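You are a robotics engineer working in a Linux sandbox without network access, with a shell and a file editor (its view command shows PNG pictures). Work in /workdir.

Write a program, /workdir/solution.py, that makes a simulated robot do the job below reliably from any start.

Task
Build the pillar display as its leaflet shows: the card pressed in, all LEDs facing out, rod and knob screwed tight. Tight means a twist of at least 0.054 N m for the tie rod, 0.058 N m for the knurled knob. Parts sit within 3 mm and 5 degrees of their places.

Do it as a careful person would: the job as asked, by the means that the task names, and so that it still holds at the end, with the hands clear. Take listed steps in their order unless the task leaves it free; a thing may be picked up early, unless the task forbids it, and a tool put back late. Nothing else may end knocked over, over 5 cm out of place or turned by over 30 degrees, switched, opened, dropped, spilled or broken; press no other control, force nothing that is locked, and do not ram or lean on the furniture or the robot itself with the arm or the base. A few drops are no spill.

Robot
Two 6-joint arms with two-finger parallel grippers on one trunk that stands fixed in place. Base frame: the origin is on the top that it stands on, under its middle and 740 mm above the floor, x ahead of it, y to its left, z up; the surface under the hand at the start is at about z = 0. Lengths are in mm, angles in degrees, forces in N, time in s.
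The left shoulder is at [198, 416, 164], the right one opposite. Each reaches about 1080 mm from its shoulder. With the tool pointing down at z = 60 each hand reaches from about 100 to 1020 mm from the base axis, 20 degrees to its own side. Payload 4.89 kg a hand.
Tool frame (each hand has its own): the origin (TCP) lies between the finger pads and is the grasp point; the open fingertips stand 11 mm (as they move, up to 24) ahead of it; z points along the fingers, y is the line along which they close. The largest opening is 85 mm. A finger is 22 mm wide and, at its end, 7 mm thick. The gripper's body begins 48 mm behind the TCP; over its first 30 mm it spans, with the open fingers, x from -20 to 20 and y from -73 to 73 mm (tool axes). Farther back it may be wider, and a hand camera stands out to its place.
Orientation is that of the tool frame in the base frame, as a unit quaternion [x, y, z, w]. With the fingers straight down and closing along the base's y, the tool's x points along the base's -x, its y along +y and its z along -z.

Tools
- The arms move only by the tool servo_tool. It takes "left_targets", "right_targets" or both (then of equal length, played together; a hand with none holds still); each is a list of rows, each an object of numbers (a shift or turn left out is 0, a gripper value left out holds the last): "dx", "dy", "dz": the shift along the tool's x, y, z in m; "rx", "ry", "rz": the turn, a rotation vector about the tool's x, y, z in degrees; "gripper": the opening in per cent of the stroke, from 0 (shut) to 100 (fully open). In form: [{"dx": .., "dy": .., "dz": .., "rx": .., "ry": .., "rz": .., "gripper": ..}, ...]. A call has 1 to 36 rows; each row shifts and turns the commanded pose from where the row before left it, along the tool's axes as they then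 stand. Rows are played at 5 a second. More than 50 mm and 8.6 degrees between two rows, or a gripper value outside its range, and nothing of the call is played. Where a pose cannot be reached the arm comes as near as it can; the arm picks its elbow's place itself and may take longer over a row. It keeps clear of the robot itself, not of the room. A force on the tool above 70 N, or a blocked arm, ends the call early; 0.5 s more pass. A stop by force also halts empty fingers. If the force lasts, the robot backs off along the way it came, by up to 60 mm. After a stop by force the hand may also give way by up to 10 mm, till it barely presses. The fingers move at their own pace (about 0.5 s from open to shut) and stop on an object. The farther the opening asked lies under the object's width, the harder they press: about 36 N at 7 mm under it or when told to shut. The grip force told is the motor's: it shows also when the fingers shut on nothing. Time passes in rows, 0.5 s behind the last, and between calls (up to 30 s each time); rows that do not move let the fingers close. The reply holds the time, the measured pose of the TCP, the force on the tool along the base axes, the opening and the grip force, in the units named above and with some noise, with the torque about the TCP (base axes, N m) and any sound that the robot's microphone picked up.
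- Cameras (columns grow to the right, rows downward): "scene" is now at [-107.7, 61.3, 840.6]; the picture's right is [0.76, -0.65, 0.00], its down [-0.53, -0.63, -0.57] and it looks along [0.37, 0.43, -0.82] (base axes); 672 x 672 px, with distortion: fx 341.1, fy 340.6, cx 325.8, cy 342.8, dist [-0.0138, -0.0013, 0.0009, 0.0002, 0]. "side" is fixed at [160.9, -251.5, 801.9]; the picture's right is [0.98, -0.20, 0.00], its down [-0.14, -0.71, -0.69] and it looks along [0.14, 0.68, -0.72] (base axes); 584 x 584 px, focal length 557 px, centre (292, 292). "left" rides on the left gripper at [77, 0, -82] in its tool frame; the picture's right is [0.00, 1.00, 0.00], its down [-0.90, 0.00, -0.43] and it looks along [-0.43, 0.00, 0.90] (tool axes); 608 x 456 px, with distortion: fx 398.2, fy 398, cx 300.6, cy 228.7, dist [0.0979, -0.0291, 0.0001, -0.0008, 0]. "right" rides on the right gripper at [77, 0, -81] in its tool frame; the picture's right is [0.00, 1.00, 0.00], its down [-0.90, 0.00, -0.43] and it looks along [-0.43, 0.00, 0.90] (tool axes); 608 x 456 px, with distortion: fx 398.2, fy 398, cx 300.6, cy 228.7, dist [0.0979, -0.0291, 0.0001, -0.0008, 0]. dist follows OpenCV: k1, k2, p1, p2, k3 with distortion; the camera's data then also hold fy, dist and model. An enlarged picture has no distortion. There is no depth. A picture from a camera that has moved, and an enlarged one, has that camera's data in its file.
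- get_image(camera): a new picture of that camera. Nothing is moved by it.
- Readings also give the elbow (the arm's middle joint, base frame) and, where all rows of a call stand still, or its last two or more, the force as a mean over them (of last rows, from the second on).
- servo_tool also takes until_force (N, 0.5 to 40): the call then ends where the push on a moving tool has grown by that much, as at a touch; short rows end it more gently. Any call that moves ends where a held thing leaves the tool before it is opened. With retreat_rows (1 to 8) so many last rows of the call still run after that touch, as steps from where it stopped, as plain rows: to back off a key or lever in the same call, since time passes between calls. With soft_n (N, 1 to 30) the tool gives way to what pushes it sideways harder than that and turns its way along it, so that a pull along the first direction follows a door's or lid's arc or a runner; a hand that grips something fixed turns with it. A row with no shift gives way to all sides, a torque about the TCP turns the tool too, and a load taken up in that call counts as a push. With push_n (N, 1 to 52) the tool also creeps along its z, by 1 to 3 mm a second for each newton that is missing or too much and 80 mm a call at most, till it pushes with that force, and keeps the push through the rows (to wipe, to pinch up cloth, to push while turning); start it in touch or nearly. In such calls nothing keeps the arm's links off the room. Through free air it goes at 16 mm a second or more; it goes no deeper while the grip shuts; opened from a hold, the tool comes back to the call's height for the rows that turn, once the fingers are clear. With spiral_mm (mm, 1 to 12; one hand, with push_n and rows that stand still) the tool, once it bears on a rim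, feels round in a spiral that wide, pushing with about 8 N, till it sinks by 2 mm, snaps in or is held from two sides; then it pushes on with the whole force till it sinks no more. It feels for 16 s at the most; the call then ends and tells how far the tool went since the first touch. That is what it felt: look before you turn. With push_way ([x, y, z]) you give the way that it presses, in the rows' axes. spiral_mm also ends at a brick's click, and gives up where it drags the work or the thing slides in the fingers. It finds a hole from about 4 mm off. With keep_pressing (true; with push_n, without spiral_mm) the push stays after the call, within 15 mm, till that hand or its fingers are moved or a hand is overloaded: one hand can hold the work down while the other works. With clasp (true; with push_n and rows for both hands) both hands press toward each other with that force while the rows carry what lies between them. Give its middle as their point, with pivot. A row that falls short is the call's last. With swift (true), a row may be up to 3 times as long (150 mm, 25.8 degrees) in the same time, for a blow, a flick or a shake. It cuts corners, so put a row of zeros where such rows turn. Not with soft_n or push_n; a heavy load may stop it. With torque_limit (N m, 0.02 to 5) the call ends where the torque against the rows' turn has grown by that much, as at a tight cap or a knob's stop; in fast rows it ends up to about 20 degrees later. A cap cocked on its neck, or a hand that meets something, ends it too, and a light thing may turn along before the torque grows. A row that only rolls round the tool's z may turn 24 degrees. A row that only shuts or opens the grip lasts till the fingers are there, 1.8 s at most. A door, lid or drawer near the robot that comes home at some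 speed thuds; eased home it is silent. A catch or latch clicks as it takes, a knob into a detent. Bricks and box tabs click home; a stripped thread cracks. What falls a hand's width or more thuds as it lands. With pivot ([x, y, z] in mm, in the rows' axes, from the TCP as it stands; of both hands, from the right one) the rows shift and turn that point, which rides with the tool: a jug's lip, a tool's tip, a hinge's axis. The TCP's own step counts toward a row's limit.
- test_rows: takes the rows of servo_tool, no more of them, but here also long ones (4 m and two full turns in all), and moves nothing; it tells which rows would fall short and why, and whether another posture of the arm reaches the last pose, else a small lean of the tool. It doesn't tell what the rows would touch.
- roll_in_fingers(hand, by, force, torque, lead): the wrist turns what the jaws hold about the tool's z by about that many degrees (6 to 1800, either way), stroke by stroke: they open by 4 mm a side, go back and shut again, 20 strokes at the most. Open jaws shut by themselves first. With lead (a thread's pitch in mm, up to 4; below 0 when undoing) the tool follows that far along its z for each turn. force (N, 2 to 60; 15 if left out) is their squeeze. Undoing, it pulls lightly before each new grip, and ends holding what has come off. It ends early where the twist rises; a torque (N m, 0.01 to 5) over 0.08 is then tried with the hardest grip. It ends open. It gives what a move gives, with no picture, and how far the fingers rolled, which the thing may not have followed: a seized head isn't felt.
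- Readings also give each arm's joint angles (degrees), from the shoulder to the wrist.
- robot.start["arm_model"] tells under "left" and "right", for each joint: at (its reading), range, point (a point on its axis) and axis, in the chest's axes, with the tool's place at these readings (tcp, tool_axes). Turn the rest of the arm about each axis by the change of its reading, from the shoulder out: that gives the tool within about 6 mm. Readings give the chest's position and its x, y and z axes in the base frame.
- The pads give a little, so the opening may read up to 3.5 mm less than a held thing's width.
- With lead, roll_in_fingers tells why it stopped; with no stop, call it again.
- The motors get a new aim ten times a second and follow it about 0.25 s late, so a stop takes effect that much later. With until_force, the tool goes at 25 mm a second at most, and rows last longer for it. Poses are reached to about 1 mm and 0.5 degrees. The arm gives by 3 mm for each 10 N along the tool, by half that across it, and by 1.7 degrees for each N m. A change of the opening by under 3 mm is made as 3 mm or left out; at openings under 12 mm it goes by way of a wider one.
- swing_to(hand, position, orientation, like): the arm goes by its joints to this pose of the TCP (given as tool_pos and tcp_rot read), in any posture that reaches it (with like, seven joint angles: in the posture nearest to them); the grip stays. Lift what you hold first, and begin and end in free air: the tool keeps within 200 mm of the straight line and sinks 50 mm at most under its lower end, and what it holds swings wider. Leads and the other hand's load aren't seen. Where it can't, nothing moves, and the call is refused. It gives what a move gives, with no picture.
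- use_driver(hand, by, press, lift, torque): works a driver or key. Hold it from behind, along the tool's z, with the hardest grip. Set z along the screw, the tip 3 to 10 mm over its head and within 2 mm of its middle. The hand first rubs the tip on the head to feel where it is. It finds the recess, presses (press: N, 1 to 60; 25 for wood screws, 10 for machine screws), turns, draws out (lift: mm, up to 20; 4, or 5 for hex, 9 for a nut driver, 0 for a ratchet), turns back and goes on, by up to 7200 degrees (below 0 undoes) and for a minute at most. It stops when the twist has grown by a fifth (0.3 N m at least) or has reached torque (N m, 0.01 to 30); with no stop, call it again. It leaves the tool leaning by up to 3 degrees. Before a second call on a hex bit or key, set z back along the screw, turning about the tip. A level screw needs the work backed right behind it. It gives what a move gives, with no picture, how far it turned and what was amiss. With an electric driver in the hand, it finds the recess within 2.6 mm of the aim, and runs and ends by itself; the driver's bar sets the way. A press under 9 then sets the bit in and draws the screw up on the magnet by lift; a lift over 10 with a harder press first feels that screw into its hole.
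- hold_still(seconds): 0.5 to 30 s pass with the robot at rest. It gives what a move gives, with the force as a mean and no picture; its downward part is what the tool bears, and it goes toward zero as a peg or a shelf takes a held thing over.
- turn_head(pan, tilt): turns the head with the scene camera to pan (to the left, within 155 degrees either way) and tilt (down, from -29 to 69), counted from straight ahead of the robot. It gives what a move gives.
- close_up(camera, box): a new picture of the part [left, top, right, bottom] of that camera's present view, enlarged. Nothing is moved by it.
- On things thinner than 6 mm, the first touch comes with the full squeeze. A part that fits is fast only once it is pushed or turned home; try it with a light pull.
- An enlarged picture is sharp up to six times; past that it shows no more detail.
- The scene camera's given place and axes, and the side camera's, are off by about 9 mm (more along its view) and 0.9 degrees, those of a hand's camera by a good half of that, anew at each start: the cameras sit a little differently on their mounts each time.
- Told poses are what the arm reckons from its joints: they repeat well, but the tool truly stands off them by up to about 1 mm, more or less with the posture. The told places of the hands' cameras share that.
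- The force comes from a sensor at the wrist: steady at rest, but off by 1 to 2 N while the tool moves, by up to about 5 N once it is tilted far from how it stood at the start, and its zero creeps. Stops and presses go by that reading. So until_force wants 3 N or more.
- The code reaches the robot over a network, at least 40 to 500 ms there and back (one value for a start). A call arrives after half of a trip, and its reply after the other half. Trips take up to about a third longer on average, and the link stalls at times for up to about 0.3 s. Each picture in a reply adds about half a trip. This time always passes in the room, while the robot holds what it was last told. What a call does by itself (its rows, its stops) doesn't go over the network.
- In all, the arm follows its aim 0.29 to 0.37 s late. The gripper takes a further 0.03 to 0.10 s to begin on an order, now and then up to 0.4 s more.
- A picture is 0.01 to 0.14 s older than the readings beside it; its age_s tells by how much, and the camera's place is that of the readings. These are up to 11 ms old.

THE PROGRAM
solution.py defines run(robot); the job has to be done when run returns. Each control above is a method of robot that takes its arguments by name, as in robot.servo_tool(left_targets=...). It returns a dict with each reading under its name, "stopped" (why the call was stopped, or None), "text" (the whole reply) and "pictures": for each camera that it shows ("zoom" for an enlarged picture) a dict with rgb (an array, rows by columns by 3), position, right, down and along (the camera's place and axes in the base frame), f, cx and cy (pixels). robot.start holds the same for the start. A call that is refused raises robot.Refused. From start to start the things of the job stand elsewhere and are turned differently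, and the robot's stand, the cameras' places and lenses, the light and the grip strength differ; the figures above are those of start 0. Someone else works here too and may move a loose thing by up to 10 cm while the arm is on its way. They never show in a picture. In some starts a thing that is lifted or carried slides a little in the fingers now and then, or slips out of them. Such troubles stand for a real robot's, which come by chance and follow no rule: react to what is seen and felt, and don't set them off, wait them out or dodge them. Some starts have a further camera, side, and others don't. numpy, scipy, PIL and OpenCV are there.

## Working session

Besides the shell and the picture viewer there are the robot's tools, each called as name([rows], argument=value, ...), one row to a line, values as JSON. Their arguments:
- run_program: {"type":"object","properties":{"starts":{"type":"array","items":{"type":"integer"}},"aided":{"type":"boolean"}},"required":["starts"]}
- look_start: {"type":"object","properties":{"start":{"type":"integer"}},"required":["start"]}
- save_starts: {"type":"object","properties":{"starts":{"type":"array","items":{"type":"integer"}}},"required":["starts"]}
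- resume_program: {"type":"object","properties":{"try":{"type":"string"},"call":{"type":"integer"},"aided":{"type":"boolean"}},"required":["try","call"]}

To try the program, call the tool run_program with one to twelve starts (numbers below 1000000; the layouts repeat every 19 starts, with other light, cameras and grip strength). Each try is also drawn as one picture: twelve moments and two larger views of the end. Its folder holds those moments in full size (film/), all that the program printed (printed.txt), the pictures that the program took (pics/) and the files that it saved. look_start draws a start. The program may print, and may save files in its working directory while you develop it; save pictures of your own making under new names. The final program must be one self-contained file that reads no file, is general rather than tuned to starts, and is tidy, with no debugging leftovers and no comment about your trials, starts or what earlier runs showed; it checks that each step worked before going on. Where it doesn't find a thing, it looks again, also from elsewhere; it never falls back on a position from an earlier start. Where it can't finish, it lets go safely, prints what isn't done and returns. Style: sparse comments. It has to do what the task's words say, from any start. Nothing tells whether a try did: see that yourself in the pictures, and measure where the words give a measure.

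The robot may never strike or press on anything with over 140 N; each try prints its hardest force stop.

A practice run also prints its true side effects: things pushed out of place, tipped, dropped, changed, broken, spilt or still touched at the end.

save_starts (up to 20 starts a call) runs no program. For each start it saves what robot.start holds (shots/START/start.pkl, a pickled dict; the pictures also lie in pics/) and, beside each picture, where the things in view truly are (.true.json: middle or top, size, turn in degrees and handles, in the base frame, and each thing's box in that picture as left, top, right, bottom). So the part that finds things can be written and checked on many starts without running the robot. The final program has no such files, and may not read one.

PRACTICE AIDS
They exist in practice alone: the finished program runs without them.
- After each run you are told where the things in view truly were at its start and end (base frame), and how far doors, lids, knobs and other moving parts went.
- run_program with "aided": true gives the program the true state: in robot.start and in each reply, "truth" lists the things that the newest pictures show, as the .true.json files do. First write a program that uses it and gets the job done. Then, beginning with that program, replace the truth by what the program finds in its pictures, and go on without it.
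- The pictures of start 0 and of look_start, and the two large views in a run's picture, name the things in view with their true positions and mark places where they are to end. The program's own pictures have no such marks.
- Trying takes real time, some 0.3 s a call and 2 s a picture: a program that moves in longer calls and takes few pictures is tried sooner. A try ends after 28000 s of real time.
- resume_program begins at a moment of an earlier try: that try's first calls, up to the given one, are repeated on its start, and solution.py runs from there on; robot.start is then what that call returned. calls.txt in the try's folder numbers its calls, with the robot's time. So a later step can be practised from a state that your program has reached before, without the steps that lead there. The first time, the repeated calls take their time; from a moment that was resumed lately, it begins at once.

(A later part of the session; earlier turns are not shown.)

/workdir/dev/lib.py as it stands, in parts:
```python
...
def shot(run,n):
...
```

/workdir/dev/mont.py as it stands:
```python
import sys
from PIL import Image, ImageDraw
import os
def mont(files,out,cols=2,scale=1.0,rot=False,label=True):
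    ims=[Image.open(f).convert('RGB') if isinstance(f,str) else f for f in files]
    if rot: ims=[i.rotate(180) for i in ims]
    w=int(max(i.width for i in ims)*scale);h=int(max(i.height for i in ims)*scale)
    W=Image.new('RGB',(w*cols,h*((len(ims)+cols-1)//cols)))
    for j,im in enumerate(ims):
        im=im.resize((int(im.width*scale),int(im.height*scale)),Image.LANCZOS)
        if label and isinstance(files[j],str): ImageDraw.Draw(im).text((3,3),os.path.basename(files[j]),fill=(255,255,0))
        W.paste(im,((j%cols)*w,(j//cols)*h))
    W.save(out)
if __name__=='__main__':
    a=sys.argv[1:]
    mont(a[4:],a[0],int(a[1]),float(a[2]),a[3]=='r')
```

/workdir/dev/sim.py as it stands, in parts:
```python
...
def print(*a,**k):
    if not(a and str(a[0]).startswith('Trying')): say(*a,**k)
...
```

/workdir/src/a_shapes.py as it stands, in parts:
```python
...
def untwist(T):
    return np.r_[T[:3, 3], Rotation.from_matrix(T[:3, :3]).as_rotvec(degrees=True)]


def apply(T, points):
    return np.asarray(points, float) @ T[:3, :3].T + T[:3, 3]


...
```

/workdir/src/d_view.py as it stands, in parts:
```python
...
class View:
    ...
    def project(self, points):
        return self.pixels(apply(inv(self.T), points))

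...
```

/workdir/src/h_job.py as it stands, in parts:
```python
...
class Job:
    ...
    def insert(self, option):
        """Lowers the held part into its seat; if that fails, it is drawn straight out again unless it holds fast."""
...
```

```bash
cd /workdir; cat src/a_shapes.py; grep -n "^def \|^class " src/e_find.py src/ee_stray.py
```

```text
"""Builds the pillar display: card, tie rod, four posts, four LED modules, cap and knob.

Lengths are in mm and angles in degrees; poses are 4 x 4 matrices.
"""
import itertools
import math
from contextlib import suppress
from functools import lru_cache

import cv2
import numpy as np
from scipy.optimize import least_squares
from scipy.sparse.csgraph import dijkstra
from scipy.spatial.transform import Rotation

UP = np.array([0.0, 0.0, 1.0])


class Trouble(Exception):
    """A step did not work."""


# ---------------------------------------------------------------- poses

def shift(x=0.0, y=0.0, z=0.0):
    T = np.eye(4)
    T[:3, 3] = x, y, z
    return T


def turn(x=0.0, y=0.0, z=0.0):
    T = np.eye(4)
    T[:3, :3] = Rotation.from_rotvec([x, y, z], degrees=True).as_matrix()
    return T


def flat(x, y, yaw, z=0.0):
    return shift(x, y, z) @ turn(z=yaw)


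def twist(v):
    return shift(*v[:3]) @ turn(*v[3:6])


def untwist(T):
    return np.r_[T[:3, 3], Rotation.from_matrix(T[:3, :3]).as_rotvec(degrees=True)]


def apply(T, points):
    return np.asarray(points, float) @ T[:3, :3].T + T[:3, 3]


def yaw_of(T):
    return math.degrees(math.atan2(T[1, 0], T[0, 0]))


def norm(v):
    return np.linalg.norm(v, axis=-1)


def unit(v):
    return v / np.maximum(norm(v), 1e-9)[..., None]


def lattice(xs, ys, zs):
    return np.array(list(itertools.product(xs, ys, zs)), float)


def raised(T, height):
    return shift(z=height) @ T


def gap(A, B):
    """Distance and angle between two poses."""
    v = untwist(inv(A) @ B)
    return norm(v[:3]), norm(v[3:])


def blend(A, B, f):
    v = untwist(inv(A) @ B)
    return A @ twist(f * v)


inv = np.linalg.inv
DOWN = turn(y=180)


# ---------------------------------------------------------------- the kit

def box(hx, hy, z0, z1, x=0.0, y=0.0):
    return np.array([[x - hx, y - hy, z0], [x + hx, y + hy, z1]], float)


def outline(hx, hy, z, x=0.0, y=0.0):
    c = [(x + i * hx, y + j * hy, z) for i, j in ((-1, -1), (1, -1), (1, 1), (-1, 1))]
    return [(c[k], c[(k + 1) % 4]) for k in range(4)]


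def uprights(hx, hy, z0, z1, x=0.0, y=0.0):
    return [((x + i * hx, y + j * hy, z0), (x + i * hx, y + j * hy, z1)) for i in (-1, 1) for j in (-1, 1)]


def circle(r, z, x=0.0, y=0.0, n=16):
    c = [(x + r * math.cos(a), y + r * math.sin(a), z) for a in np.linspace(0, 2 * math.pi, n + 1)]
    return list(zip(c, c[1:]))


def cross(z, outer, groove, core):
    """The section of a corner post."""
    quarter = [(core, groove), (outer, groove), (outer, outer), (groove, outer), (groove, core)]
    c = [tuple(p) for a in range(0, 360, 90) for p in apply(flat(0, 0, a, z), np.c_[quarter, np.zeros(5)])]
    return list(zip(c, c[1:] + c[:1]))


def slab(hx, hy, z0, z1, y=0.0):
    return outline(hx, hy, z0, y=y) + uprights(hx, hy, z0, z1, y=y) + outline(hx, hy, z1, y=y)


class Shape:
    """Boxes, round pieces (radius, foot, top) and the edges that show in pictures."""

    def __init__(self, boxes=(), rounds=(), edges=()):
        self.boxes = np.array(list(boxes) + [box(r, r, a, b) for r, a, b in rounds])
        self.screens = np.array(list(boxes) + [box(0.7 * r, 0.7 * r, a, b) for r, a, b in rounds])
        self.rounds = rounds
        self.edges = np.array(edges, float).reshape(-1, 2, 3)
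        self.bounds = np.array([self.boxes[:, 0].min(0), self.boxes[:, 1].max(0)])
        self.height = self.bounds[1, 2]


CORNERS = ((1, 1), (-1, 1), (-1, -1), (1, -1))
POST_HOLES = ((0, -32), (0, 32), (-55, -32), (-55, 32))
RACK_SLOTS = (-81, -27, 27, 81)

SHAPES = {
    'base': Shape(
        [box(65, 65, 0, 34), box(20.1, 4.5, 34, 42, y=17)],
        edges=outline(65, 65, 34) + outline(20.1, 4.5, 42, y=17)
        + [e for i, j in CORNERS for e in outline(8.95, 8.95, 34, 37.5 * i, 37.5 * j)]),
    'holder': Shape([box(80, 55, 0, 28)], edges=outline(80, 55, 28) + outline(80, 55, 0)),
    'rack': Shape([box(50, 105, 0, 28)], edges=outline(50, 105, 28) + outline(50, 105, 0)),
    'card': Shape(
        [box(20, 1, 7, 59), box(16, 1, 0, 7), box(13, 3.5, 34, 52)],
        edges=slab(20, 1, 7, 59) + outline(16, 1, 0) + slab(13, 3.5, 34, 52)),
    'rod': Shape(rounds=[(5.95, 7.1, 123), (3, 125.2, 155.5), (2.1, 155.5, 157.1), (3, 0, 6)]),
    'post': Shape(
        [box(7.5, 7.5, 0, 141)],
        edges=uprights(7.5, 7.5, 2, 139) + cross(141, 6.65, 3, 3.55) + cross(1.4, 7.5, 2.1, 3.55)),
    'module': Shape(
        [box(29.4, 2.5, 0, 120, y=-4), box(33, 1.5, 1.3, 118.7), box(24.5, 2.5, 2, 118, y=4)],
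        edges=slab(29.4, 2.5, 0, 120, y=-4) + slab(33, 1.5, 1.3, 118.7)[:8] + outline(32.4, 0.8, 120)[1::2]
        + slab(24.5, 2.5, 2, 118, y=4)),
    'cap': Shape(
        [box(49.5, 49.5, 0, 12), box(17, 17, 12, 26)],
        edges=slab(49.5, 49.5, 0, 12) + outline(17, 17, 26) + circle(3.4, 26, n=8)),
    'knob': Shape(rounds=[(13.6, 0, 17)]),
}

SEATS = {
    'card': [shift(0, 17, 35.5)],
    'rod': [shift(z=26.5)],
    'post': [shift(37.5 * i, 37.5 * j, 14) for i, j in CORNERS],
    'module': [turn(z=a) @ shift(0, -37.5, 34) for a in (0, 90, 180, 270)],
    'cap': [shift(z=148.5)],
    'knob': [shift(z=174.5)],
}
# How far above its seat a part meets the mouth that takes it.
STROKE = {'card': 6.5, 'rod': 7.5, 'post': 20, 'module': 121, 'cap': 35, 'knob': 9}
# Turns about its own axis that leave a part the same.
TURNS = {'card': (0,), 'post': range(0, 360, 90), 'module': (0,), 'cap': range(0, 360, 90),
         'rod': range(0, 360, 45), 'knob': range(0, 360, 45)}
ORDER = ('card', 'rod') + ('post',) * 4 + ('module',) * 4 + ('cap', 'knob')


class Thing:
    """A thing that lies on the table (no parent) or rides on another thing or in a hand."""

    def __init__(self, kind, local, parent=None):
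        self.kind, self.local, self.parent = kind, local, parent
        self.shape = SHAPES[kind]
        self.home = None if parent is None else (parent, local)
        self.views, self.sunk = [], 0  # for a part that went astray: the pictures that show it, and how deep it may stick

    @property
    def T(self):
        return self.local if self.parent is None else self.parent.T @ self.local

    def attach(self, parent, T):
        self.parent = parent
        self.local = T if parent is None else inv(parent.T) @ T

    @property
    def astray(self):
        return self.parent is None and bool(self.views)

    @property
    def upright(self):
        return self.T[2, 2] > 0.85

    @property
    def solid(self):
        return self.T, self.shape.boxes

    def corners(self):
        return apply(self.T, lattice(*self.shape.bounds.T))

    def drawn(self, G, distance):
        """The tool's pose in a grasp G, drawn back the way that the part comes out."""
        return shift(*distance * (self.T[:3, 2] if self.upright else UP)) @ self.T @ G


def end_for_end(part):
    return shift(z=part.shape.height) @ turn(y=180)


def lying(part):
    """The poses in which a part lies flat on the table, with its middle over the origin."""
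    low, high = part.shape.bounds
    return [shift(z=high[1]) @ turn(x=90) @ turn(z=a) @ shift(z=-high[2] / 2)
            for a in range(0, 360, 90 if high[0] == high[1] else 180)]


def misfit(part, T):
    """How far a part's outermost points are from where they would be at pose T."""
    points = lattice(*part.shape.bounds.T) * ((0, 0, 1) if part.shape.rounds else 1)
    return norm(apply(part.T, points) - apply(T, points)).max()


def laid_flat(part, T):
    """The pose nearest to T in which a part lies flat on the table."""
    place = flat(*apply(T, (0, 0, part.shape.height / 2))[:2], math.degrees(math.atan2(T[0, 2], -T[1, 2])))
    return min((place @ rest for rest in lying(part)), key=lambda rest: gap(rest, T)[1])


def stock(holder, rack):
    """The parts as they come, standing in the two holders."""
    parts = [Thing('card', shift(55, 32, 4), holder), Thing('rod', shift(54, -33, 4), holder)]
    parts += [Thing('post', shift(x, y, 4), holder) for x, y in POST_HOLES]
    return parts + [Thing('module', shift(0, y, 4), rack) for y in RACK_SLOTS]


def box_distances(points, T, boxes):
    """Signed distance from each point to the nearest of the boxes at pose T."""
    p = (points - T[:3, 3]) @ T[:3, :3]
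    best = np.inf
    for low, high in boxes:
        d = np.abs(p - (low + high) / 2) - (high - low) / 2
        best = np.minimum(best, norm(np.maximum(d, 0)) + np.minimum(d.max(-1), 0))
    return best


def fill(low, high, largest):
    """Balls (x, y, z, radius) that fill a box."""
    low, high = np.minimum(low, high), np.maximum(low, high)
    r = min((high - low).min() / 2, largest)
    axes = [np.linspace(a + r, b - r, math.ceil((b - a - 2 * r) / (1.5 * r) - 1e-6) + 1) for a, b in zip(low, high)]
    return np.array([(*p, r) for p in itertools.product(*axes)])
src/e_find.py:12:def ramp(value, low, high):
src/e_find.py:17:def colours(view):
src/e_find.py:36:class Plan:
src/e_find.py:65:def detect(view, thing, riders, region):
src/e_find.py:85:def orient(view, thing, riders, T, reach=7.0):
src/e_find.py:103:def level(T):
src/e_find.py:107:def greenness(view, modules):
src/e_find.py:115:def tint(view, part, screens=()):
src/e_find.py:126:def likeness(view, thing, riders):
src/e_find.py:150:def table_ends(views):
src/e_find.py:161:def bare_mat(views, region, cell=5):
src/e_find.py:169:def find_leaflet(views, things, region):
src/ee_stray.py:29:def placed(poses, points):
src/ee_stray.py:33:def segments(view):
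src/ee_stray.py:42:def frame_on(a, b):
src/ee_stray.py:50:def hooked(kind, line):
src/ee_stray.py:60:def covered(view, solids, margin=0.0):
src/ee_stray.py:70:def oddness(view, things, screens):
src/ee_stray.py:80:def odd_dark(view, things):
src/ee_stray.py:89:def without_leds(view, point):
src/ee_stray.py:96:def hole_shows(views, T):
src/ee_stray.py:107:def thread_shows(views, T, screens):
src/ee_stray.py:118:class Hunt:
src/ee_stray.py:303:def brightness_within(match, part, grid):
src/ee_stray.py:315:def pad_frame(arm):
src/ee_stray.py:323:def hanging(views, part, arm):
src/ee_stray.py:354:def swung(view, part, arm):
```

```bash
cd /workdir; sed -n 300,365p src/ee_stray.py; cat src/c_plan.py
```

```text
        return sorted(map(self.settle, poses), key=lambda f: -f[0])


def brightness_within(match, part, grid):
    """For each twist, how much of a dark part's ends would lie on something much brighter than the part."""
    points = apply(part.T, np.concatenate([lattice(np.linspace(a[0] + 1, b[0] - 1, 9), ((a[1] + b[1]) / 2,),
                                                   (a[2] + 1, a[2] + 8, b[2] - 8, b[2] - 1)) for a, b in part.shape.boxes]))
    points = apply(inv(match.frame), points[match.view.visible(points, [])])
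    if len(points) < 5:
        return 0.0
    uv = np.array([match.pixels(x + match.x, points) for x in grid])
    level = np.log(match.view.sample(match.view.smooth, uv).min(-1) + 8)
    return ramp(level - np.median(level), 0.5, 0.9).mean(1)


def pad_frame(arm):
    """An upright frame between the pads, with y along the line on which they close."""
    frame = arm.T @ shift(z=PAD)
    frame[:3, 0] = unit(np.cross(frame[:3, 1], UP))
    frame[:3, 2] = np.cross(frame[:3, 0], frame[:3, 1])
    return frame


def hanging(views, part, arm):
    """The pose of a held part that best fits the pictures, if it may have slid down and swung between the pads."""
    before, frame = part.T, pad_frame(arm)
    tips = apply(arm.T, lattice((-11, 11), (0,), (fingertip(arm.opening),)))
    least, most = -5, part.corners()[:, 2].max() - tips[:, 2].min()
    if part.kind == 'rod':
        least, most = (most - 36, most) if arm.opening < 9 else (least, most - 33)
    firm, found = abs(arm.opening - arm.gripped) < 0.8, []
    tall = part.shape.height > 100 or part.kind == 'card' and arm.opening < 30  # else a swing does not show
    grid = np.array([(0, 0, z, 0, 0.4 * a, 0) for z in np.arange(-3, 3, 0.5) for a in range(-25 * tall, 25 * tall + 1)])
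    for view in views:
        view.told = views[-1].told
    for anchor in np.arange(least, max(most, 1) + 2, 6.0):
        ghost = Thing(part.kind, raised(before, -anchor))
        matches = [m for m in (Match(view, [ghost], frame) for view in views) if len(m.points) >= 5]
        refine(matches, (0, 1, 0, 0.7 if firm else 2, 0, 1), (1.2, 0.6) if firm else (2.5, 1.2, 0.6))
        slide, swing = np.abs(anchor - grid[:, 2]), np.abs(grid[:, 4])
        score = firm * (0.03 * (slide < 1.1) * (swing < 0.7) - 0.002 * slide)
        score -= 0.02 * swing ** 2 / (2 + slide + arm.slid)
        for m in matches:
            strength = m.view.strength(np.array([m.pixels(x + m.x) for x in grid]), m.normals(), 1.25)
            crossing = np.abs(m.tangents[:, 1]) > 0.7
            score += (strength[:, crossing].sum(1) / (crossing.sum() + 3) + 0.7 * strength[:, ~crossing].mean(1)
                      - (0.8 * brightness_within(m, ghost, grid) if part.kind == 'module' else 0)) / len(matches)
        found += [(score.max(), frame @ twist(grid[score.argmax()]) @ inv(frame) @ ghost.T)] if matches else []
    ghost = Thing(part.kind, max(found, key=lambda f: f[0], default=(0, before))[1])
    matches = [Match(view, [ghost], frame, along=frame[:3, 1]) for view in views]
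    refine(matches, (0.4 * tall, 0, 1, 0, 0.5 * tall, 0), (1.2, 0.6))
    return matches[-1].change @ ghost.T


def swung(view, part, arm):
    """The pose of the held cap, which may swing far between the pads."""
    frame, found = pad_frame(arm), []
    for slide, swing in itertools.product((0, 6, 12), sorted(range(-36, 37, 6), key=abs)):
        ghost = Thing(part.kind, frame @ shift(z=-slide) @ turn(y=swing) @ inv(frame) @ part.T)
        for sigma, reaches in ((3, (4, 2.5, 1.2)), (0.5, (1.2, 0.6)))[not found:]:
            match = Match(view, [ghost], frame).refine((sigma, 1, sigma, 0.7, sigma, 1), reaches)
            ghost.local = match.change @ ghost.T
        found.append((match.support() + 0.17 * (not found), ghost.T))
        if found[-1][0] > 0.8:
            break
    return max(found, key=lambda f: f[0])[1]


# ---------------------------------------------------------------- choosing grasps

SPARE, LOOSE = 18.0, 8.0  # the opening over a part's width when taking it and when letting go
FIRST_TURN = range(0, 151, 15)  # the steps of the turn that starts a thread


class Grasp:
    """Where the tool is in a part's frame."""

    def __init__(self, yaw, tilt, height, width, aside=0.0, cost=0.0, y=0.0):
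        self.G = shift(0, y, height) @ turn(z=yaw) @ shift(aside) @ DOWN @ turn(y=tilt) @ shift(z=-PAD)
        self.width, self.edgewise = width, width > 35
        self.cost = cost + (tilt / 15) ** 2 + abs(aside) / 10


def above(floor, tilt):
    """The grasp's height at which the lower corner of a tilted finger is at floor."""
    t = math.radians(abs(tilt))
    return floor + 12.5 * math.cos(t) + 11 * math.sin(t)


def grasps(kind, to_seat=True):
    halves, quarters, eighths = (0, 180), range(0, 360, 90), range(0, 360, 45)
    if kind == 'card':
        return [Grasp(a, t, h, 7, math.copysign(s, t), (h - 46) / 4 + s / 3) for a in halves
                for t in (0, 8, -8, 16, -16, 22, -22, 32, -32) for h in (46, 52) for s in (0, 9)]
    if kind == 'rod':
        return [Grasp(a, 0, 108, 12) for a in eighths]
    if kind == 'post':
        return [Grasp(a, t, 121, 15) for a in quarters for t in (0, 15, -15, 28, -28, 42)]
    if kind == 'module':
        return [Grasp(a, t, 106, 13, math.copysign(s, t), 3 * (t > 0), 0.5) for a in halves
                for t in (-16, -22, 22, -32, 32, -42, 42) for s in (4, 10)]
    if kind == 'cap':
        return [Grasp(a, t, above(13.5, t), 34) for a in quarters for t in (0, 14, -14, 28, -28, 42, -42)]
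    if kind == 'knob':
        return [Grasp(a, t, above(2, t), 28) for a in eighths for t in ((0,) if to_seat else (0, 20, -20, 38, -38))]
    return [Grasp(a, t, above(35.5, t), 9, y=17) for a in halves for t in (0, 15, -15, 30, -30, 42)]


def slanted_grasps(kind, across):
    """Grasps for a part that lies or leans, closing along its y or, if across, along its x.

    The fingers come slantwise over its top end and may have to stop short of what it lies on.
    """
    width, half, heights = {
        'card': ((7, 20, (48, 40)), (40, 3.5, (44, 36, 24))), 'rod': ((12, 6, (108, 90, 70, 45)),) * 2,
        'post': ((15, 7.5, (121, 100, 80, 60, 35)),) * 2, 'module': ((13, 33, (104, 85)), (66, 6.5, (100, 80, 60, 40))),
        'cap': ((34, 17, (30,)),) * 2, 'knob': ((28, 14, (19, 9, -2)),) * 2}[kind][across]
    found, tilts = [], (25, 35, 45, 55, 65, 78, 90, 115, 135, 155)
    for yaw, tilt, (rank, height) in itertools.product((0, 180), tilts, enumerate(heights)):
        cos, sin = np.abs(turn(z=tilt)[:2, 0])
        short = (fingertip(width) - PAD) * sin + 11 * cos - half + 0.6
        over = SHAPES[kind].height - height if tilt < 90 else height
        if over * cos > 55 and over * sin < 45:
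            continue
        for aside, s in itertools.product({max(short, 0, half - 14), max(0, half - 14), max(short, half - 3)}, (1, -1)):
            found.append(Grasp(yaw + 90 * across, s * tilt, height, width, s * aside, 3 * rank + aside / 2))
    return found


def table_seats(spots, rests):
    return [flat(*spot, a) @ rest for spot in spots for a in range(0, 360, 45) for rest in rests]


def stroke_of(part, parent):
    """How far a part is lowered into its place on a parent, or on the table."""
    return 0 if parent is None else STROKE[part.kind] if parent.kind == 'base' else 24


class Option:
    """An arm and a grasp that take a part to a seat on a parent, or to a place on the table."""

    def __init__(self, cost, part, arm, grasp, parent, seat):
        self.cost, self.part, self.arm, self.grasp, self.parent, self.seat = cost, part, arm, grasp, parent, seat
        self.stroke = stroke_of(part, parent)

    @property
    def target(self):
        return self.seat if self.parent is None else self.parent.T @ self.seat


def rises(top):
    return sorted({0, 15, 30, 45, 60, top})


def crowding(room):
    return np.where(room < 0, np.inf, np.maximum(8 - room, 0) ** 2 / 12)


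def cheapest(options):
    return min(filter(None, options), key=lambda o: o.cost, default=None)


class Planner:
    def __init__(self, world):
        self.world = world

    def rate(self, arm, strokes, opening, ignore=(), load=None):
        """The cost of each stroke (a list of poses); infinite where it cannot be made."""
        T = np.array(strokes)
        config, cost = arm.config(T), np.full(len(T), np.inf)
        low, high = self.world.swing(arm, ignore)
        live = (config[..., 0].min(1) >= low) & (config[..., 0].max(1) <= high)
        room = np.full(len(T), np.inf)
        for some in np.array_split(T, [1], axis=1):
            if live.any() and some.size:
                rooms = self.world.room(arm, some[live], opening, ignore, load).reshape(live.sum(), -1)
                room[live] = np.minimum(room[live], rooms.min(1))
                live &= room >= 0
        reach, roll = config[live, 0, 1], config[live, 0, 5]
        cost[live] = crowding(room[live]) + (roll / 2.2) ** 2 + np.maximum(np.abs(reach - 450) - 200, 0) / 60
        for S in self.world.shunned[arm]:
            cost += 8 * (norm((T - S)[..., :3, :] * (200, 200, 200, 1)).max(-1) < 25).any(1)
        return cost

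    def seating(self, part, arm, grasp, parent, seats, extra=0.0):
        """The best of the seats for a part in this grasp, or None."""
        frame, stroke = np.eye(4) if parent is None else parent.T, stroke_of(part, parent)
        G = inv(part.local) if part.parent is arm else grasp.G
        strokes = [[raised(frame @ S @ G, h) for h in rises(stroke + HOVER)] for S in seats]
        if part.shape.rounds and parent and parent.kind == 'base':
            strokes = [poses + [frame @ S @ turn(z=-a) @ G for a in FIRST_TURN] for poses, S in zip(strokes, seats)]
        costs = extra + self.rate(arm, strokes, grasp.width + LOOSE, [part])
        if costs.min() < np.inf:
            under, load = [part, parent] + (self.world.on(parent) if parent else []), part_balls(part.shape, inv(G))
            costs += crowding(self.world.room(arm, [s[2] for s in strokes], grasp.width, under, load))
        if costs.min() < np.inf:
            return Option(costs.min(), part, arm, grasp, parent, seats[costs.argmin()])

    def picks(self, part, *sets):
        """The ways to take a part by any of these sets of grasps, as (cost, arm, grasp), the cheapest first."""
        found, top = [], stroke_of(part, part.parent) + part.sunk + HOVER
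        for arm, choices in itertools.product(self.world.arms, sets):
            def rate(heights, opening):
                return self.rate(arm, [[part.drawn(g.G, h) for h in heights] for g in choices], opening, [part])
            opening = min(choices[0].width + SPARE, 85)
            costs = rate(rises(top), opening)
            choices, costs = [g for g, c in zip(choices, costs) if c < np.inf], costs[costs < np.inf]
            if choices and part.astray:
                costs += rate([1], choices[0].width)
            if choices and part.parent is None:
                costs += 8 * np.isinf(rate((85, 110, 140), opening))
            found += [(c + g.cost + 4 * (not arm.calibrated), arm, g) for c, g in zip(costs, choices) if c < np.inf]
        return sorted(found, key=lambda pick: pick[0])

    def all_picks(self, part):
        sets = [grasps(part.kind, False)] if part.upright else []
        return self.picks(part, *sets, *[slanted_grasps(part.kind, across) for across in (0, 1) if part.astray])

    def best(self, part, picks, parent, seats, extra=0.0):
        """The best way to take a part by one of the picks and bring it to one of the seats, or None."""
        best = None
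        for cost, arm, grasp in picks:
            if best and cost + 0.5 >= best.cost:
                break
            best = cheapest([best, self.seating(part, arm, grasp, parent, seats, cost + extra)])
        return best

    def inset(self, T):
        """How near a place is to a shoulder; what stands there is in the way, so it goes first and comes last."""
        return max(0.0, 330 - min(norm(T[:2, 3] - arm.foot[:2]) for arm in self.world.arms))

    def open_seats(self, part, base):
        """The base, its free seats for a part, and what each costs."""
        taken = [t.local[:3, 3] for t in self.world.on(base, part.kind)]
        seats = [S @ turn(z=a) for S in SEATS[part.kind] if all(norm(S[:3, 3] - p) > 10 for p in taken)
                 for a in TURNS[part.kind]]
        extra = np.array([self.inset(base.T @ S) / 5 for S in seats])
        return base, seats, extra - extra.min()

    def to_base(self, part, base):
        if part.upright:
            return self.best(part, self.picks(part, grasps(part.kind)), *self.open_seats(part, base))

    def next_move(self, kind, base):
        """The best way to bring a part of this kind to the base, or None."""
        parts = [t for t in self.world.things if t.kind == kind and t.parent is not base]
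        parts = [t for t in parts if t.astray] or parts
        for part in sorted(parts, key=lambda t: (t.parent is not None, -self.inset(t.T), t.T[0, 3])):
            option = self.to_base(part, base)
            if option:
                return option

    def relay(self, part, spots, onward, rests=(np.eye(4),)):
        """A way to set a part down at one of the spots, from where onward finds a way on."""
        kept = part.local
        picks = [pick for pick in self.all_picks(part) if any((rest @ pick[2].G)[2, 2] < -0.3 for rest in rests)]
        for spot in spots:
            seats = table_seats([spot], rests)
            while seats and (option := self.best(part, picks, None, seats)):
                part.local = option.seat
                good, part.local = onward(), kept
                if good:
                    return option
                seats = [S for S in seats if S is not option.seat]

    def rescue(self, part, base, spots):
        """A way to bring a stray part, turned round if need be, to the base, its holder or upright onto the table."""
        kept, kind, (parent, seat) = part.local, part.kind, part.home
        ways = [kept] + [kept @ turn(z=180)] * (kind == 'card')
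        ways += [kept @ end_for_end(part)] if kind in ('post', 'module') and kept[2, 2] < 0.5 else []
        for part.local in ways:
            picks = self.all_picks(part)
            option = picks and (
                kind in ('card', 'post') and self.best(part, picks, *self.open_seats(part, base))
                or parent and self.best(part, picks, parent, [seat @ turn(z=a) for a in TURNS[kind]])
                or kind not in ('card', 'rod') and self.relay(part, spots, lambda: self.to_base(part, base)))
            if option:
                return option
        part.local = kept

    def fingertip_drags(self, part, visited):
        """Ways to drag a stray part into the open under the shut fingers, as (arm, tool pose, offset), the best first."""
        touches = []
        for f in (0.5, 0.3, 0.7, 0.1, 0.9)[:5 if part.shape.height > 100 else 3]:
            plumb = apply(part.T, (0, 0, f * part.shape.height)) + lattice((0,), (0,), np.arange(80, -1, -0.5))
            point = plumb[np.argmax(box_distances(plumb, part.T, part.shape.boxes) <= 0)]
            for yaw, tilt, side in itertools.product(range(0, 360, 30), (0, 18, -18, 35, -35), (0, 18, -18)):
                T = flat(*point[:2], yaw, point[2]) @ DOWN @ turn(x=side) @ turn(y=tilt)
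                T = T @ shift(11 * np.sign(tilt), -7 * np.sign(side), -fingertip(0))
                touches.append(((abs(tilt) + 2 * abs(side)) / 10 + 20 * abs(f - 0.5), T))
        touches = sorted(((cost + more + 4 * (not arm.calibrated), arm, T) for arm in self.world.arms
                          for (cost, T), more in zip(touches, self.rate(
                              arm, [[raised(T, h) for h in (1, 20, 40)] for _, T in touches], 0, [part]))
                          if more < np.inf), key=lambda touch: touch[0])[:60]
        skin = apply(part.T, lattice(*np.linspace(*part.shape.bounds, 7).T))
        solids = self.world.solids([part]) + [(shift(*arm.foot), box(90, 90, 0, 200)[None]) for arm in self.world.arms]
        solids.append((np.eye(4), np.array([box(10, 3000, 0, 200), box(110, 75, 0, 200)])))

        def room(offset):
            return min(box_distances(skin + (*offset, 0), T, boxes).min() for T, boxes in solids)
        offsets = [d * turn(z=a)[:2, 0] for d in (25, 50, 85, 130) for a in range(0, 360, 20)]
        offsets = [o for o in offsets if min(room(f * o) for f in (0.2, 0.4, 0.6, 0.8, 1)) > min(room((0, 0)), 4) - 1.5]
        offsets = [o for o in offsets if all(norm(part.T[:2, 3] + o - T[:2, 3]) > 15 for T in visited)]
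        for offset in sorted(offsets, key=lambda o: 0.25 * norm(o) - min(room(o), 45))[:32]:
            for _, arm, T in touches:
                stroke = [shift(*f * offset, h) @ T for f, h in ((1, 1), (1, 40), (0.25, 1), (0.5, 1), (0.75, 1))]
                if self.rate(arm, [stroke], 0, [part])[0] < np.inf:
                    yield arm, T, offset
                    break

    def drag(self, thing, offset):
        """A way to slide the base by its card slot, or the rack by a module, or None."""
        riders = self.world.on(thing)
        goal = shift(*offset) @ thing.T
        rim = np.array([e[0] + f * (e[1] - e[0]) for e in thing.shape.edges[:4] for f in np.arange(0, 1, 0.1)])
        rim = np.c_[rim[:, :2], np.full(len(rim), 9.0), np.full(len(rim), 1.0)]
        before, after = (self.world.ball_room(np.c_[apply(T, rim[:, :3]), rim[:, 3]][None], [thing] + riders)[0]
                         for T in (thing.T, goal))
        if after < min(before, 6) or (thing.kind == 'base' and riders):
            return None
        handles = [thing] if thing.kind == 'base' else sorted(riders, key=lambda t: self.inset(t.T))
        for handle in handles:
            choices, options = grasps(handle.kind), []
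            for arm in self.world.arms:
                here = [handle.T @ g.G for g in choices]
                costs = self.rate(arm, [[T, raised(T, 36)] for T in here], choices[0].width + SPARE, [handle])
                kept, thing.local = thing.local, goal
                costs += self.rate(arm, [[shift(*offset, h) @ T for h in (0, 36)] for T in here],
                                   choices[0].width + LOOSE, [handle])
                thing.local = kept
                options += [Option(c + g.cost + 4 * (not arm.calibrated), handle, arm, g, None, shift(*offset) @ handle.T)
                            for c, g in zip(costs, choices) if c < np.inf]
            if options:
                return cheapest(options)

    def rehearse(self, base, kinds):
        """How many parts of these kinds can be brought to the base in turn; a part on the table may be relayed."""
        things, arms = self.world.things, self.world.arms
        kept, count = ([(t.parent, t.local) for t in things], [arm.T for arm in arms]), 0
        self.world.margin += 3
        for kind in kinds:
            if kind in ('cap', 'knob'):
                ghost = Thing(kind, base.T @ SEATS[kind][0])
                option = self.to_base(ghost, base)
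                ghost = [t for t in things if t.kind == kind]
            else:
                option = self.next_move(kind, base)
                ghost = [option.part] if option else []
            if option is None:
                break
            for part in ghost:
                part.attach(base, option.target)
            option.arm.T, count = option.target @ option.grasp.G, count + 1
        self.world.margin -= 3
        for thing, (parent, local) in zip(things, kept[0]):
            thing.parent, thing.local = parent, local
        for arm, T in zip(arms, kept[1]):
            arm.T = T
        return count

    def make_room(self, base, rack, kinds):
        """The least offsets of the rack and the base with which the arms get at all seats and parts."""
        foot = min((arm.foot for arm in self.world.arms), key=lambda p: norm(base.T[:3, 3] - p))
        along = rack.T[:2, 1] * np.sign(rack.T[:2, 1] @ (rack.T[:3, 3] - foot)[:2])
        bearing = math.degrees(math.atan2(*(base.T[:3, 3] - foot)[1::-1]))
        outward = [d * turn(z=bearing + a)[:2, 0] for d in (15, 30, 44) for a in (0, 35, -35, 65, -65)]
        still = [np.zeros(2)]
        pairs = itertools.product(still + [d * along for d in range(15, 106, 15) if self.drag(rack, d * along)],
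                                  still + outward)
        kept, best = (rack.local, base.local), (-1, None)
        for pair in sorted(pairs, key=lambda p: norm(p[0]) + 2.5 * norm(p[1])):
            rack.local, base.local = shift(*pair[0]) @ kept[0], kept[1]
            if pair[1].any() and not self.drag(base, pair[1]):
                continue
            base.local = shift(*pair[1]) @ kept[1]
            best = max(best, (self.rehearse(base, kinds), pair), key=lambda b: b[0])
            if best[0] == len(kinds):
                break
        rack.local, base.local = kept
        return best[1]
```

```bash
cd /workdir; export OMP_NUM_THREADS=1 OPENBLAS_NUM_THREADS=1; cat dev/lib.py; cat dev/notes.py | head -80
```

```text
import sys,glob,pickle,time; sys.path.insert(0,'/workdir/dev')
exec(compile(''.join(open(p).read() for p in sorted(glob.glob('/workdir/src/*.py'))),'src','exec'))
from PIL import Image
Spy=lambda r:r
note=trace=errs=truth=lambda *a,**k:None
from mont import mont
np.set_printoptions(precision=2,suppress=True,linewidth=170)
def view(d,eye=None):
    v=View.__new__(View); v.rgb=d['rgb'].astype(np.float32); v.f=d['f']; v.centre=d['centre']; v.told=d['told']; v.arm=None; v.screens=d.get('screens',[]); v.tag=d['tag']; v.d=d
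    if d.get('tool') is not None:
        v.tool=d['tool']; v.arm=Arm('left',(60,420)); v.arm.eye=d.get('eye',np.eye(4)) if eye is None else eye
        if not v.screens: v.screens=[(v.tool,finger_boxes(85)+[[-2],[2]])]
    return v
def lines(v,E,img=None,col=(255,255,0),s=1,gain=1.3):
    im=cv2.resize(np.clip(v.rgb*gain,0,255).astype(np.uint8),None,fx=s,fy=s,interpolation=cv2.INTER_CUBIC) if img is None else img
    for a,b in np.clip((v.project(np.array(E,float).reshape(-1,3)).reshape(-1,2,2)+0.5)*s-0.5,-5000,5000):
        cv2.line(im,tuple((a*16).astype(int)),tuple((b*16).astype(int)),col,1,cv2.LINE_AA,4)
    return im
def old(name,h='left'):
    p=pickle.load(open(f'/workdir/runs/{name}.pkl','rb')); st=p.get('state')
    a=Arm(h,(60,420)); a.eye=twist(np.load('/workdir/dev/he4.npy')) if h=='left' else np.eye(4)
    a.T=shift(*st[h+'_tool_pos']); a.T[:3,:3]=Rotation.from_quat(st[h+'_tcp_rot']).as_matrix(); a.opening=st[h+'_gripper_width']
    return View(p,a)
def draw(m,img=None,s=1,gain=1.5,T=None):
    v=m.view; im=cv2.resize(np.clip(v.rgb*gain,0,255).astype(np.uint8),None,fx=s,fy=s,interpolation=cv2.INTER_CUBIC) if img is None else img
    for p,f in zip((m.pixels(m.x)+0.5)*s-0.5,m.fits):
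        cv2.circle(im,tuple((p*16).astype(int)),16,(255,255,0) if f else (255,0,255),-1,cv2.LINE_AA,4)
    return im
def shot(run,n):
    d=pickle.load(open(glob.glob(f'/workdir/runs/{run}*/dbg/{n:03d}_*.pkl')[0],'rb'))
    a=None
    if d['eye'] is not None: a=Arm('left',(60,420)); a.eye=d['eye']; a.T=d['told']@inv(MOUNT)
    v=View(d['rgb'],d['f'],d['centre'],d['told'],a,d['screens'],d['balls'])
    th=[Thing(k,T) for k,T,p in d['things']]
    for t,(k,T,p) in zip(th,d['things']):
        if p is not None: t.attach(a if p=='arm' else th[p],T)
    return v,th,[th[i] for i in d['chosen']],d
import pickle,time,os
np.set_printoptions(precision=2,suppress=True,linewidth=200)
NOTES={'n':0,'job':None,'log':None}
def start_notes(job):
    NOTES['job']=job; NOTES['log']=open('log.txt','w'); NOTES['trace']=open('trace.txt','w'); NOTES['t0']=time.time(); os.makedirs('dbg',exist_ok=True)
def note(*a,match=None,view=None,more=None,pose=None,extra=None):
    job=NOTES['job']; a=list(a)
    if job is None: return
    if match is not None or view is not None:
        NOTES['n']+=1; name=f"dbg/{NOTES['n']:03d}_{a[0]}_{a[1]}"; v=view or match.view
        im=np.clip(v.rgb*1.5,0,255).astype(np.uint8)
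        if match is not None:
            for p,f in zip(match.pixels(match.x),match.fits): cv2.circle(im,tuple((p*16).astype(int)),16,(255,255,0) if f else (255,0,255),-1,cv2.LINE_AA,4)
            a+=[f'n={len(match.points)} s={match.support():.2f}',match.x]
        a+=[f"#{NOTES['n']}"]
        if pose is not None:
            g=Thing(a[1],pose)
            for p,q in v.project(apply(pose,edges_of(g,v.T[:3,3]))): cv2.line(im,tuple((p*16).astype(int)),tuple((q*16).astype(int)),(255,255,0),1,cv2.LINE_AA,4)
        cv2.imwrite(name+'.jpg',im[...,::-1],[cv2.IMWRITE_JPEG_QUALITY,88])
        th=job.world.things
        pickle.dump(dict(rgb=v.rgb.astype(np.uint8),f=v.f,centre=v.centre,told=v.told,eye=None if v.arm is None else v.arm.eye,screens=v.screens,balls=v.balls,ends=job.sight.ends,
            things=[(t.kind,t.T,th.index(t.parent) if t.parent in th else ('arm' if t.parent else None)) for t in th],
            chosen=[] if match is None else [th.index(t) for t in match.things if t in th],frame=None if match is None else match.frame,truth=NOTES.get('truth'),extra=extra or NOTES.get('extra'),pose=pose,more=[dict(rgb=w.rgb.astype(np.uint8),f=w.f,centre=w.centre,T=w.T,screens=w.screens,balls=w.balls) for w in more or []]),open(name+'.pkl','wb'))
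    print(f"{job.rig.reply['time_s']:.0f}",*a,file=NOTES['log'],flush=True)
def trace(rig,arm,rows,options):
    if NOTES['job'] is None: return
    r=rig.reply
    print(r['time_s'],arm.name[0],len(rows),options,arm.T[:3,3],arm.opening,r[arm.name+'_wrist_force'],(r['stopped'] or '')[:110],r.get('heard',''),{k:v for k,v in r.items() if k not in rig.robot.start and k not in ('heard','stopped','truth') and 'mean' not in k} or '',file=NOTES['trace'],flush=True)
def errs(arm,goal,n):
    if NOTES['job'] is None: return
    f=lambda A,B:np.r_[A[:3,3]-B[:3,3],Rotation.from_matrix(A[:3,:3]@B[:3,:3].T).as_rotvec(degrees=True)].round(3).tolist()
    print(repr((arm.name,n,f(goal,arm.aim),f(arm.T,goal),arm.config(arm.T).round(3).tolist())),file=open('errs.txt','a'))

TRUE={'card':'player card','rod':'tie rod','post':'corner post','module':'narrow led module','cap':'pillar cap','knob':'knurled knob','base':'pillar base','holder':'post holder','rack':'module holder'}
class Spy:
    def __init__(self,robot): self.r=robot
    def __getattr__(self,k):
        f=getattr(self.r,k)
        if k!='close_up': return f
        def g(**a):
            r=f(**a); NOTES['truth']=r.get('truth'); return r
        return g
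def truth(part,T=None):
    if T is not None: part=Thing(part.kind,T)
    t=NOTES.get('truth')
    if not t: return ''
    if isinstance(t,dict): t=t.get('things',[])
    mid=apply(part.T,part.shape.bounds.mean(0))
    c=[(np.array(x['centre'])-mid,x) for x in t if x['name']==TRUE[part.kind]]
    if not c: return 'TRUE none'
    d,x=min(c,key=lambda e:norm(e[0]))
    return f"TRUE {np.round(d@part.T[:3,:3],1)} tilt {x.get('tilt')}"
```

```bash
cd /workdir; export OMP_NUM_THREADS=1 OPENBLAS_NUM_THREADS=1; cat > /tmp/t5.py <<'E'
import sys; sys.path.insert(0,'/workdir/dev')
from lib import *
ims=[]
for n in (51,52,60,61,97,98,89):
    v,th,ch,d=shot('044_start100',n)
    im=np.clip(v.rgb*2.2,0,255).astype(np.uint8)
    h,w=im.shape[:2]
    print(n,im.shape,v.f,v.centre,d['extra'], untwist(v.arm.T).round(1))
    # crop around the column of the module
    p=v.project(apply(ch[0].T,[(0,0,60)]))[0]
    c=im[:, max(int(p[0])-110,0):int(p[0])+110]
    ims.append(cv2.resize(c,(int(c.shape[1]*1000/h),1000),interpolation=cv2.INTER_CUBIC))
Image.fromarray(np.concatenate(ims,1)).save('/tmp/a.png')
E
python3 /tmp/t5.py
```

```text
51 (454, 608, 3) 427.4 [312.8 216.8] {'opening': 12.8, 'gripped': 13.2} [ 289.3 -236.6  177.2  116.5  114.4  -22.5]
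52 (454, 608, 3) 428.3 [312.3 216.3] {'opening': 12.8, 'gripped': 13.2} [ 289.7 -236.1  221.8  116.5  114.4  -22.5]
60 (454, 608, 3) 430.2 [312.4 215.2] {'opening': 13.2, 'gripped': 13.2} [ 289.5 -236.7  177.   116.5  114.9  -21.9]
61 (454, 608, 3) 430.2 [312.4 215.2] {'opening': 13.2, 'gripped': 13.2} [ 289.4 -237.1  222.5  116.5  114.9  -22. ]
97 (454, 608, 3) 428.3 [312.3 216.3] {'opening': 13.2, 'gripped': 13.2} [ 397.6 -236.3  177.3  116.4  114.2  -22.7]
98 (454, 608, 3) 428.3 [312.3 216.3] {'opening': 13.2, 'gripped': 13.2} [ 396.9 -236.2  222.   116.4  114.2  -22.6]
89 (454, 608, 3) 427.4 [307.9 216.8] {'opening': 13.2, 'gripped': 13.2} [ 343.5 -266.2  177.6 -115.7  114.4   22.3]
```

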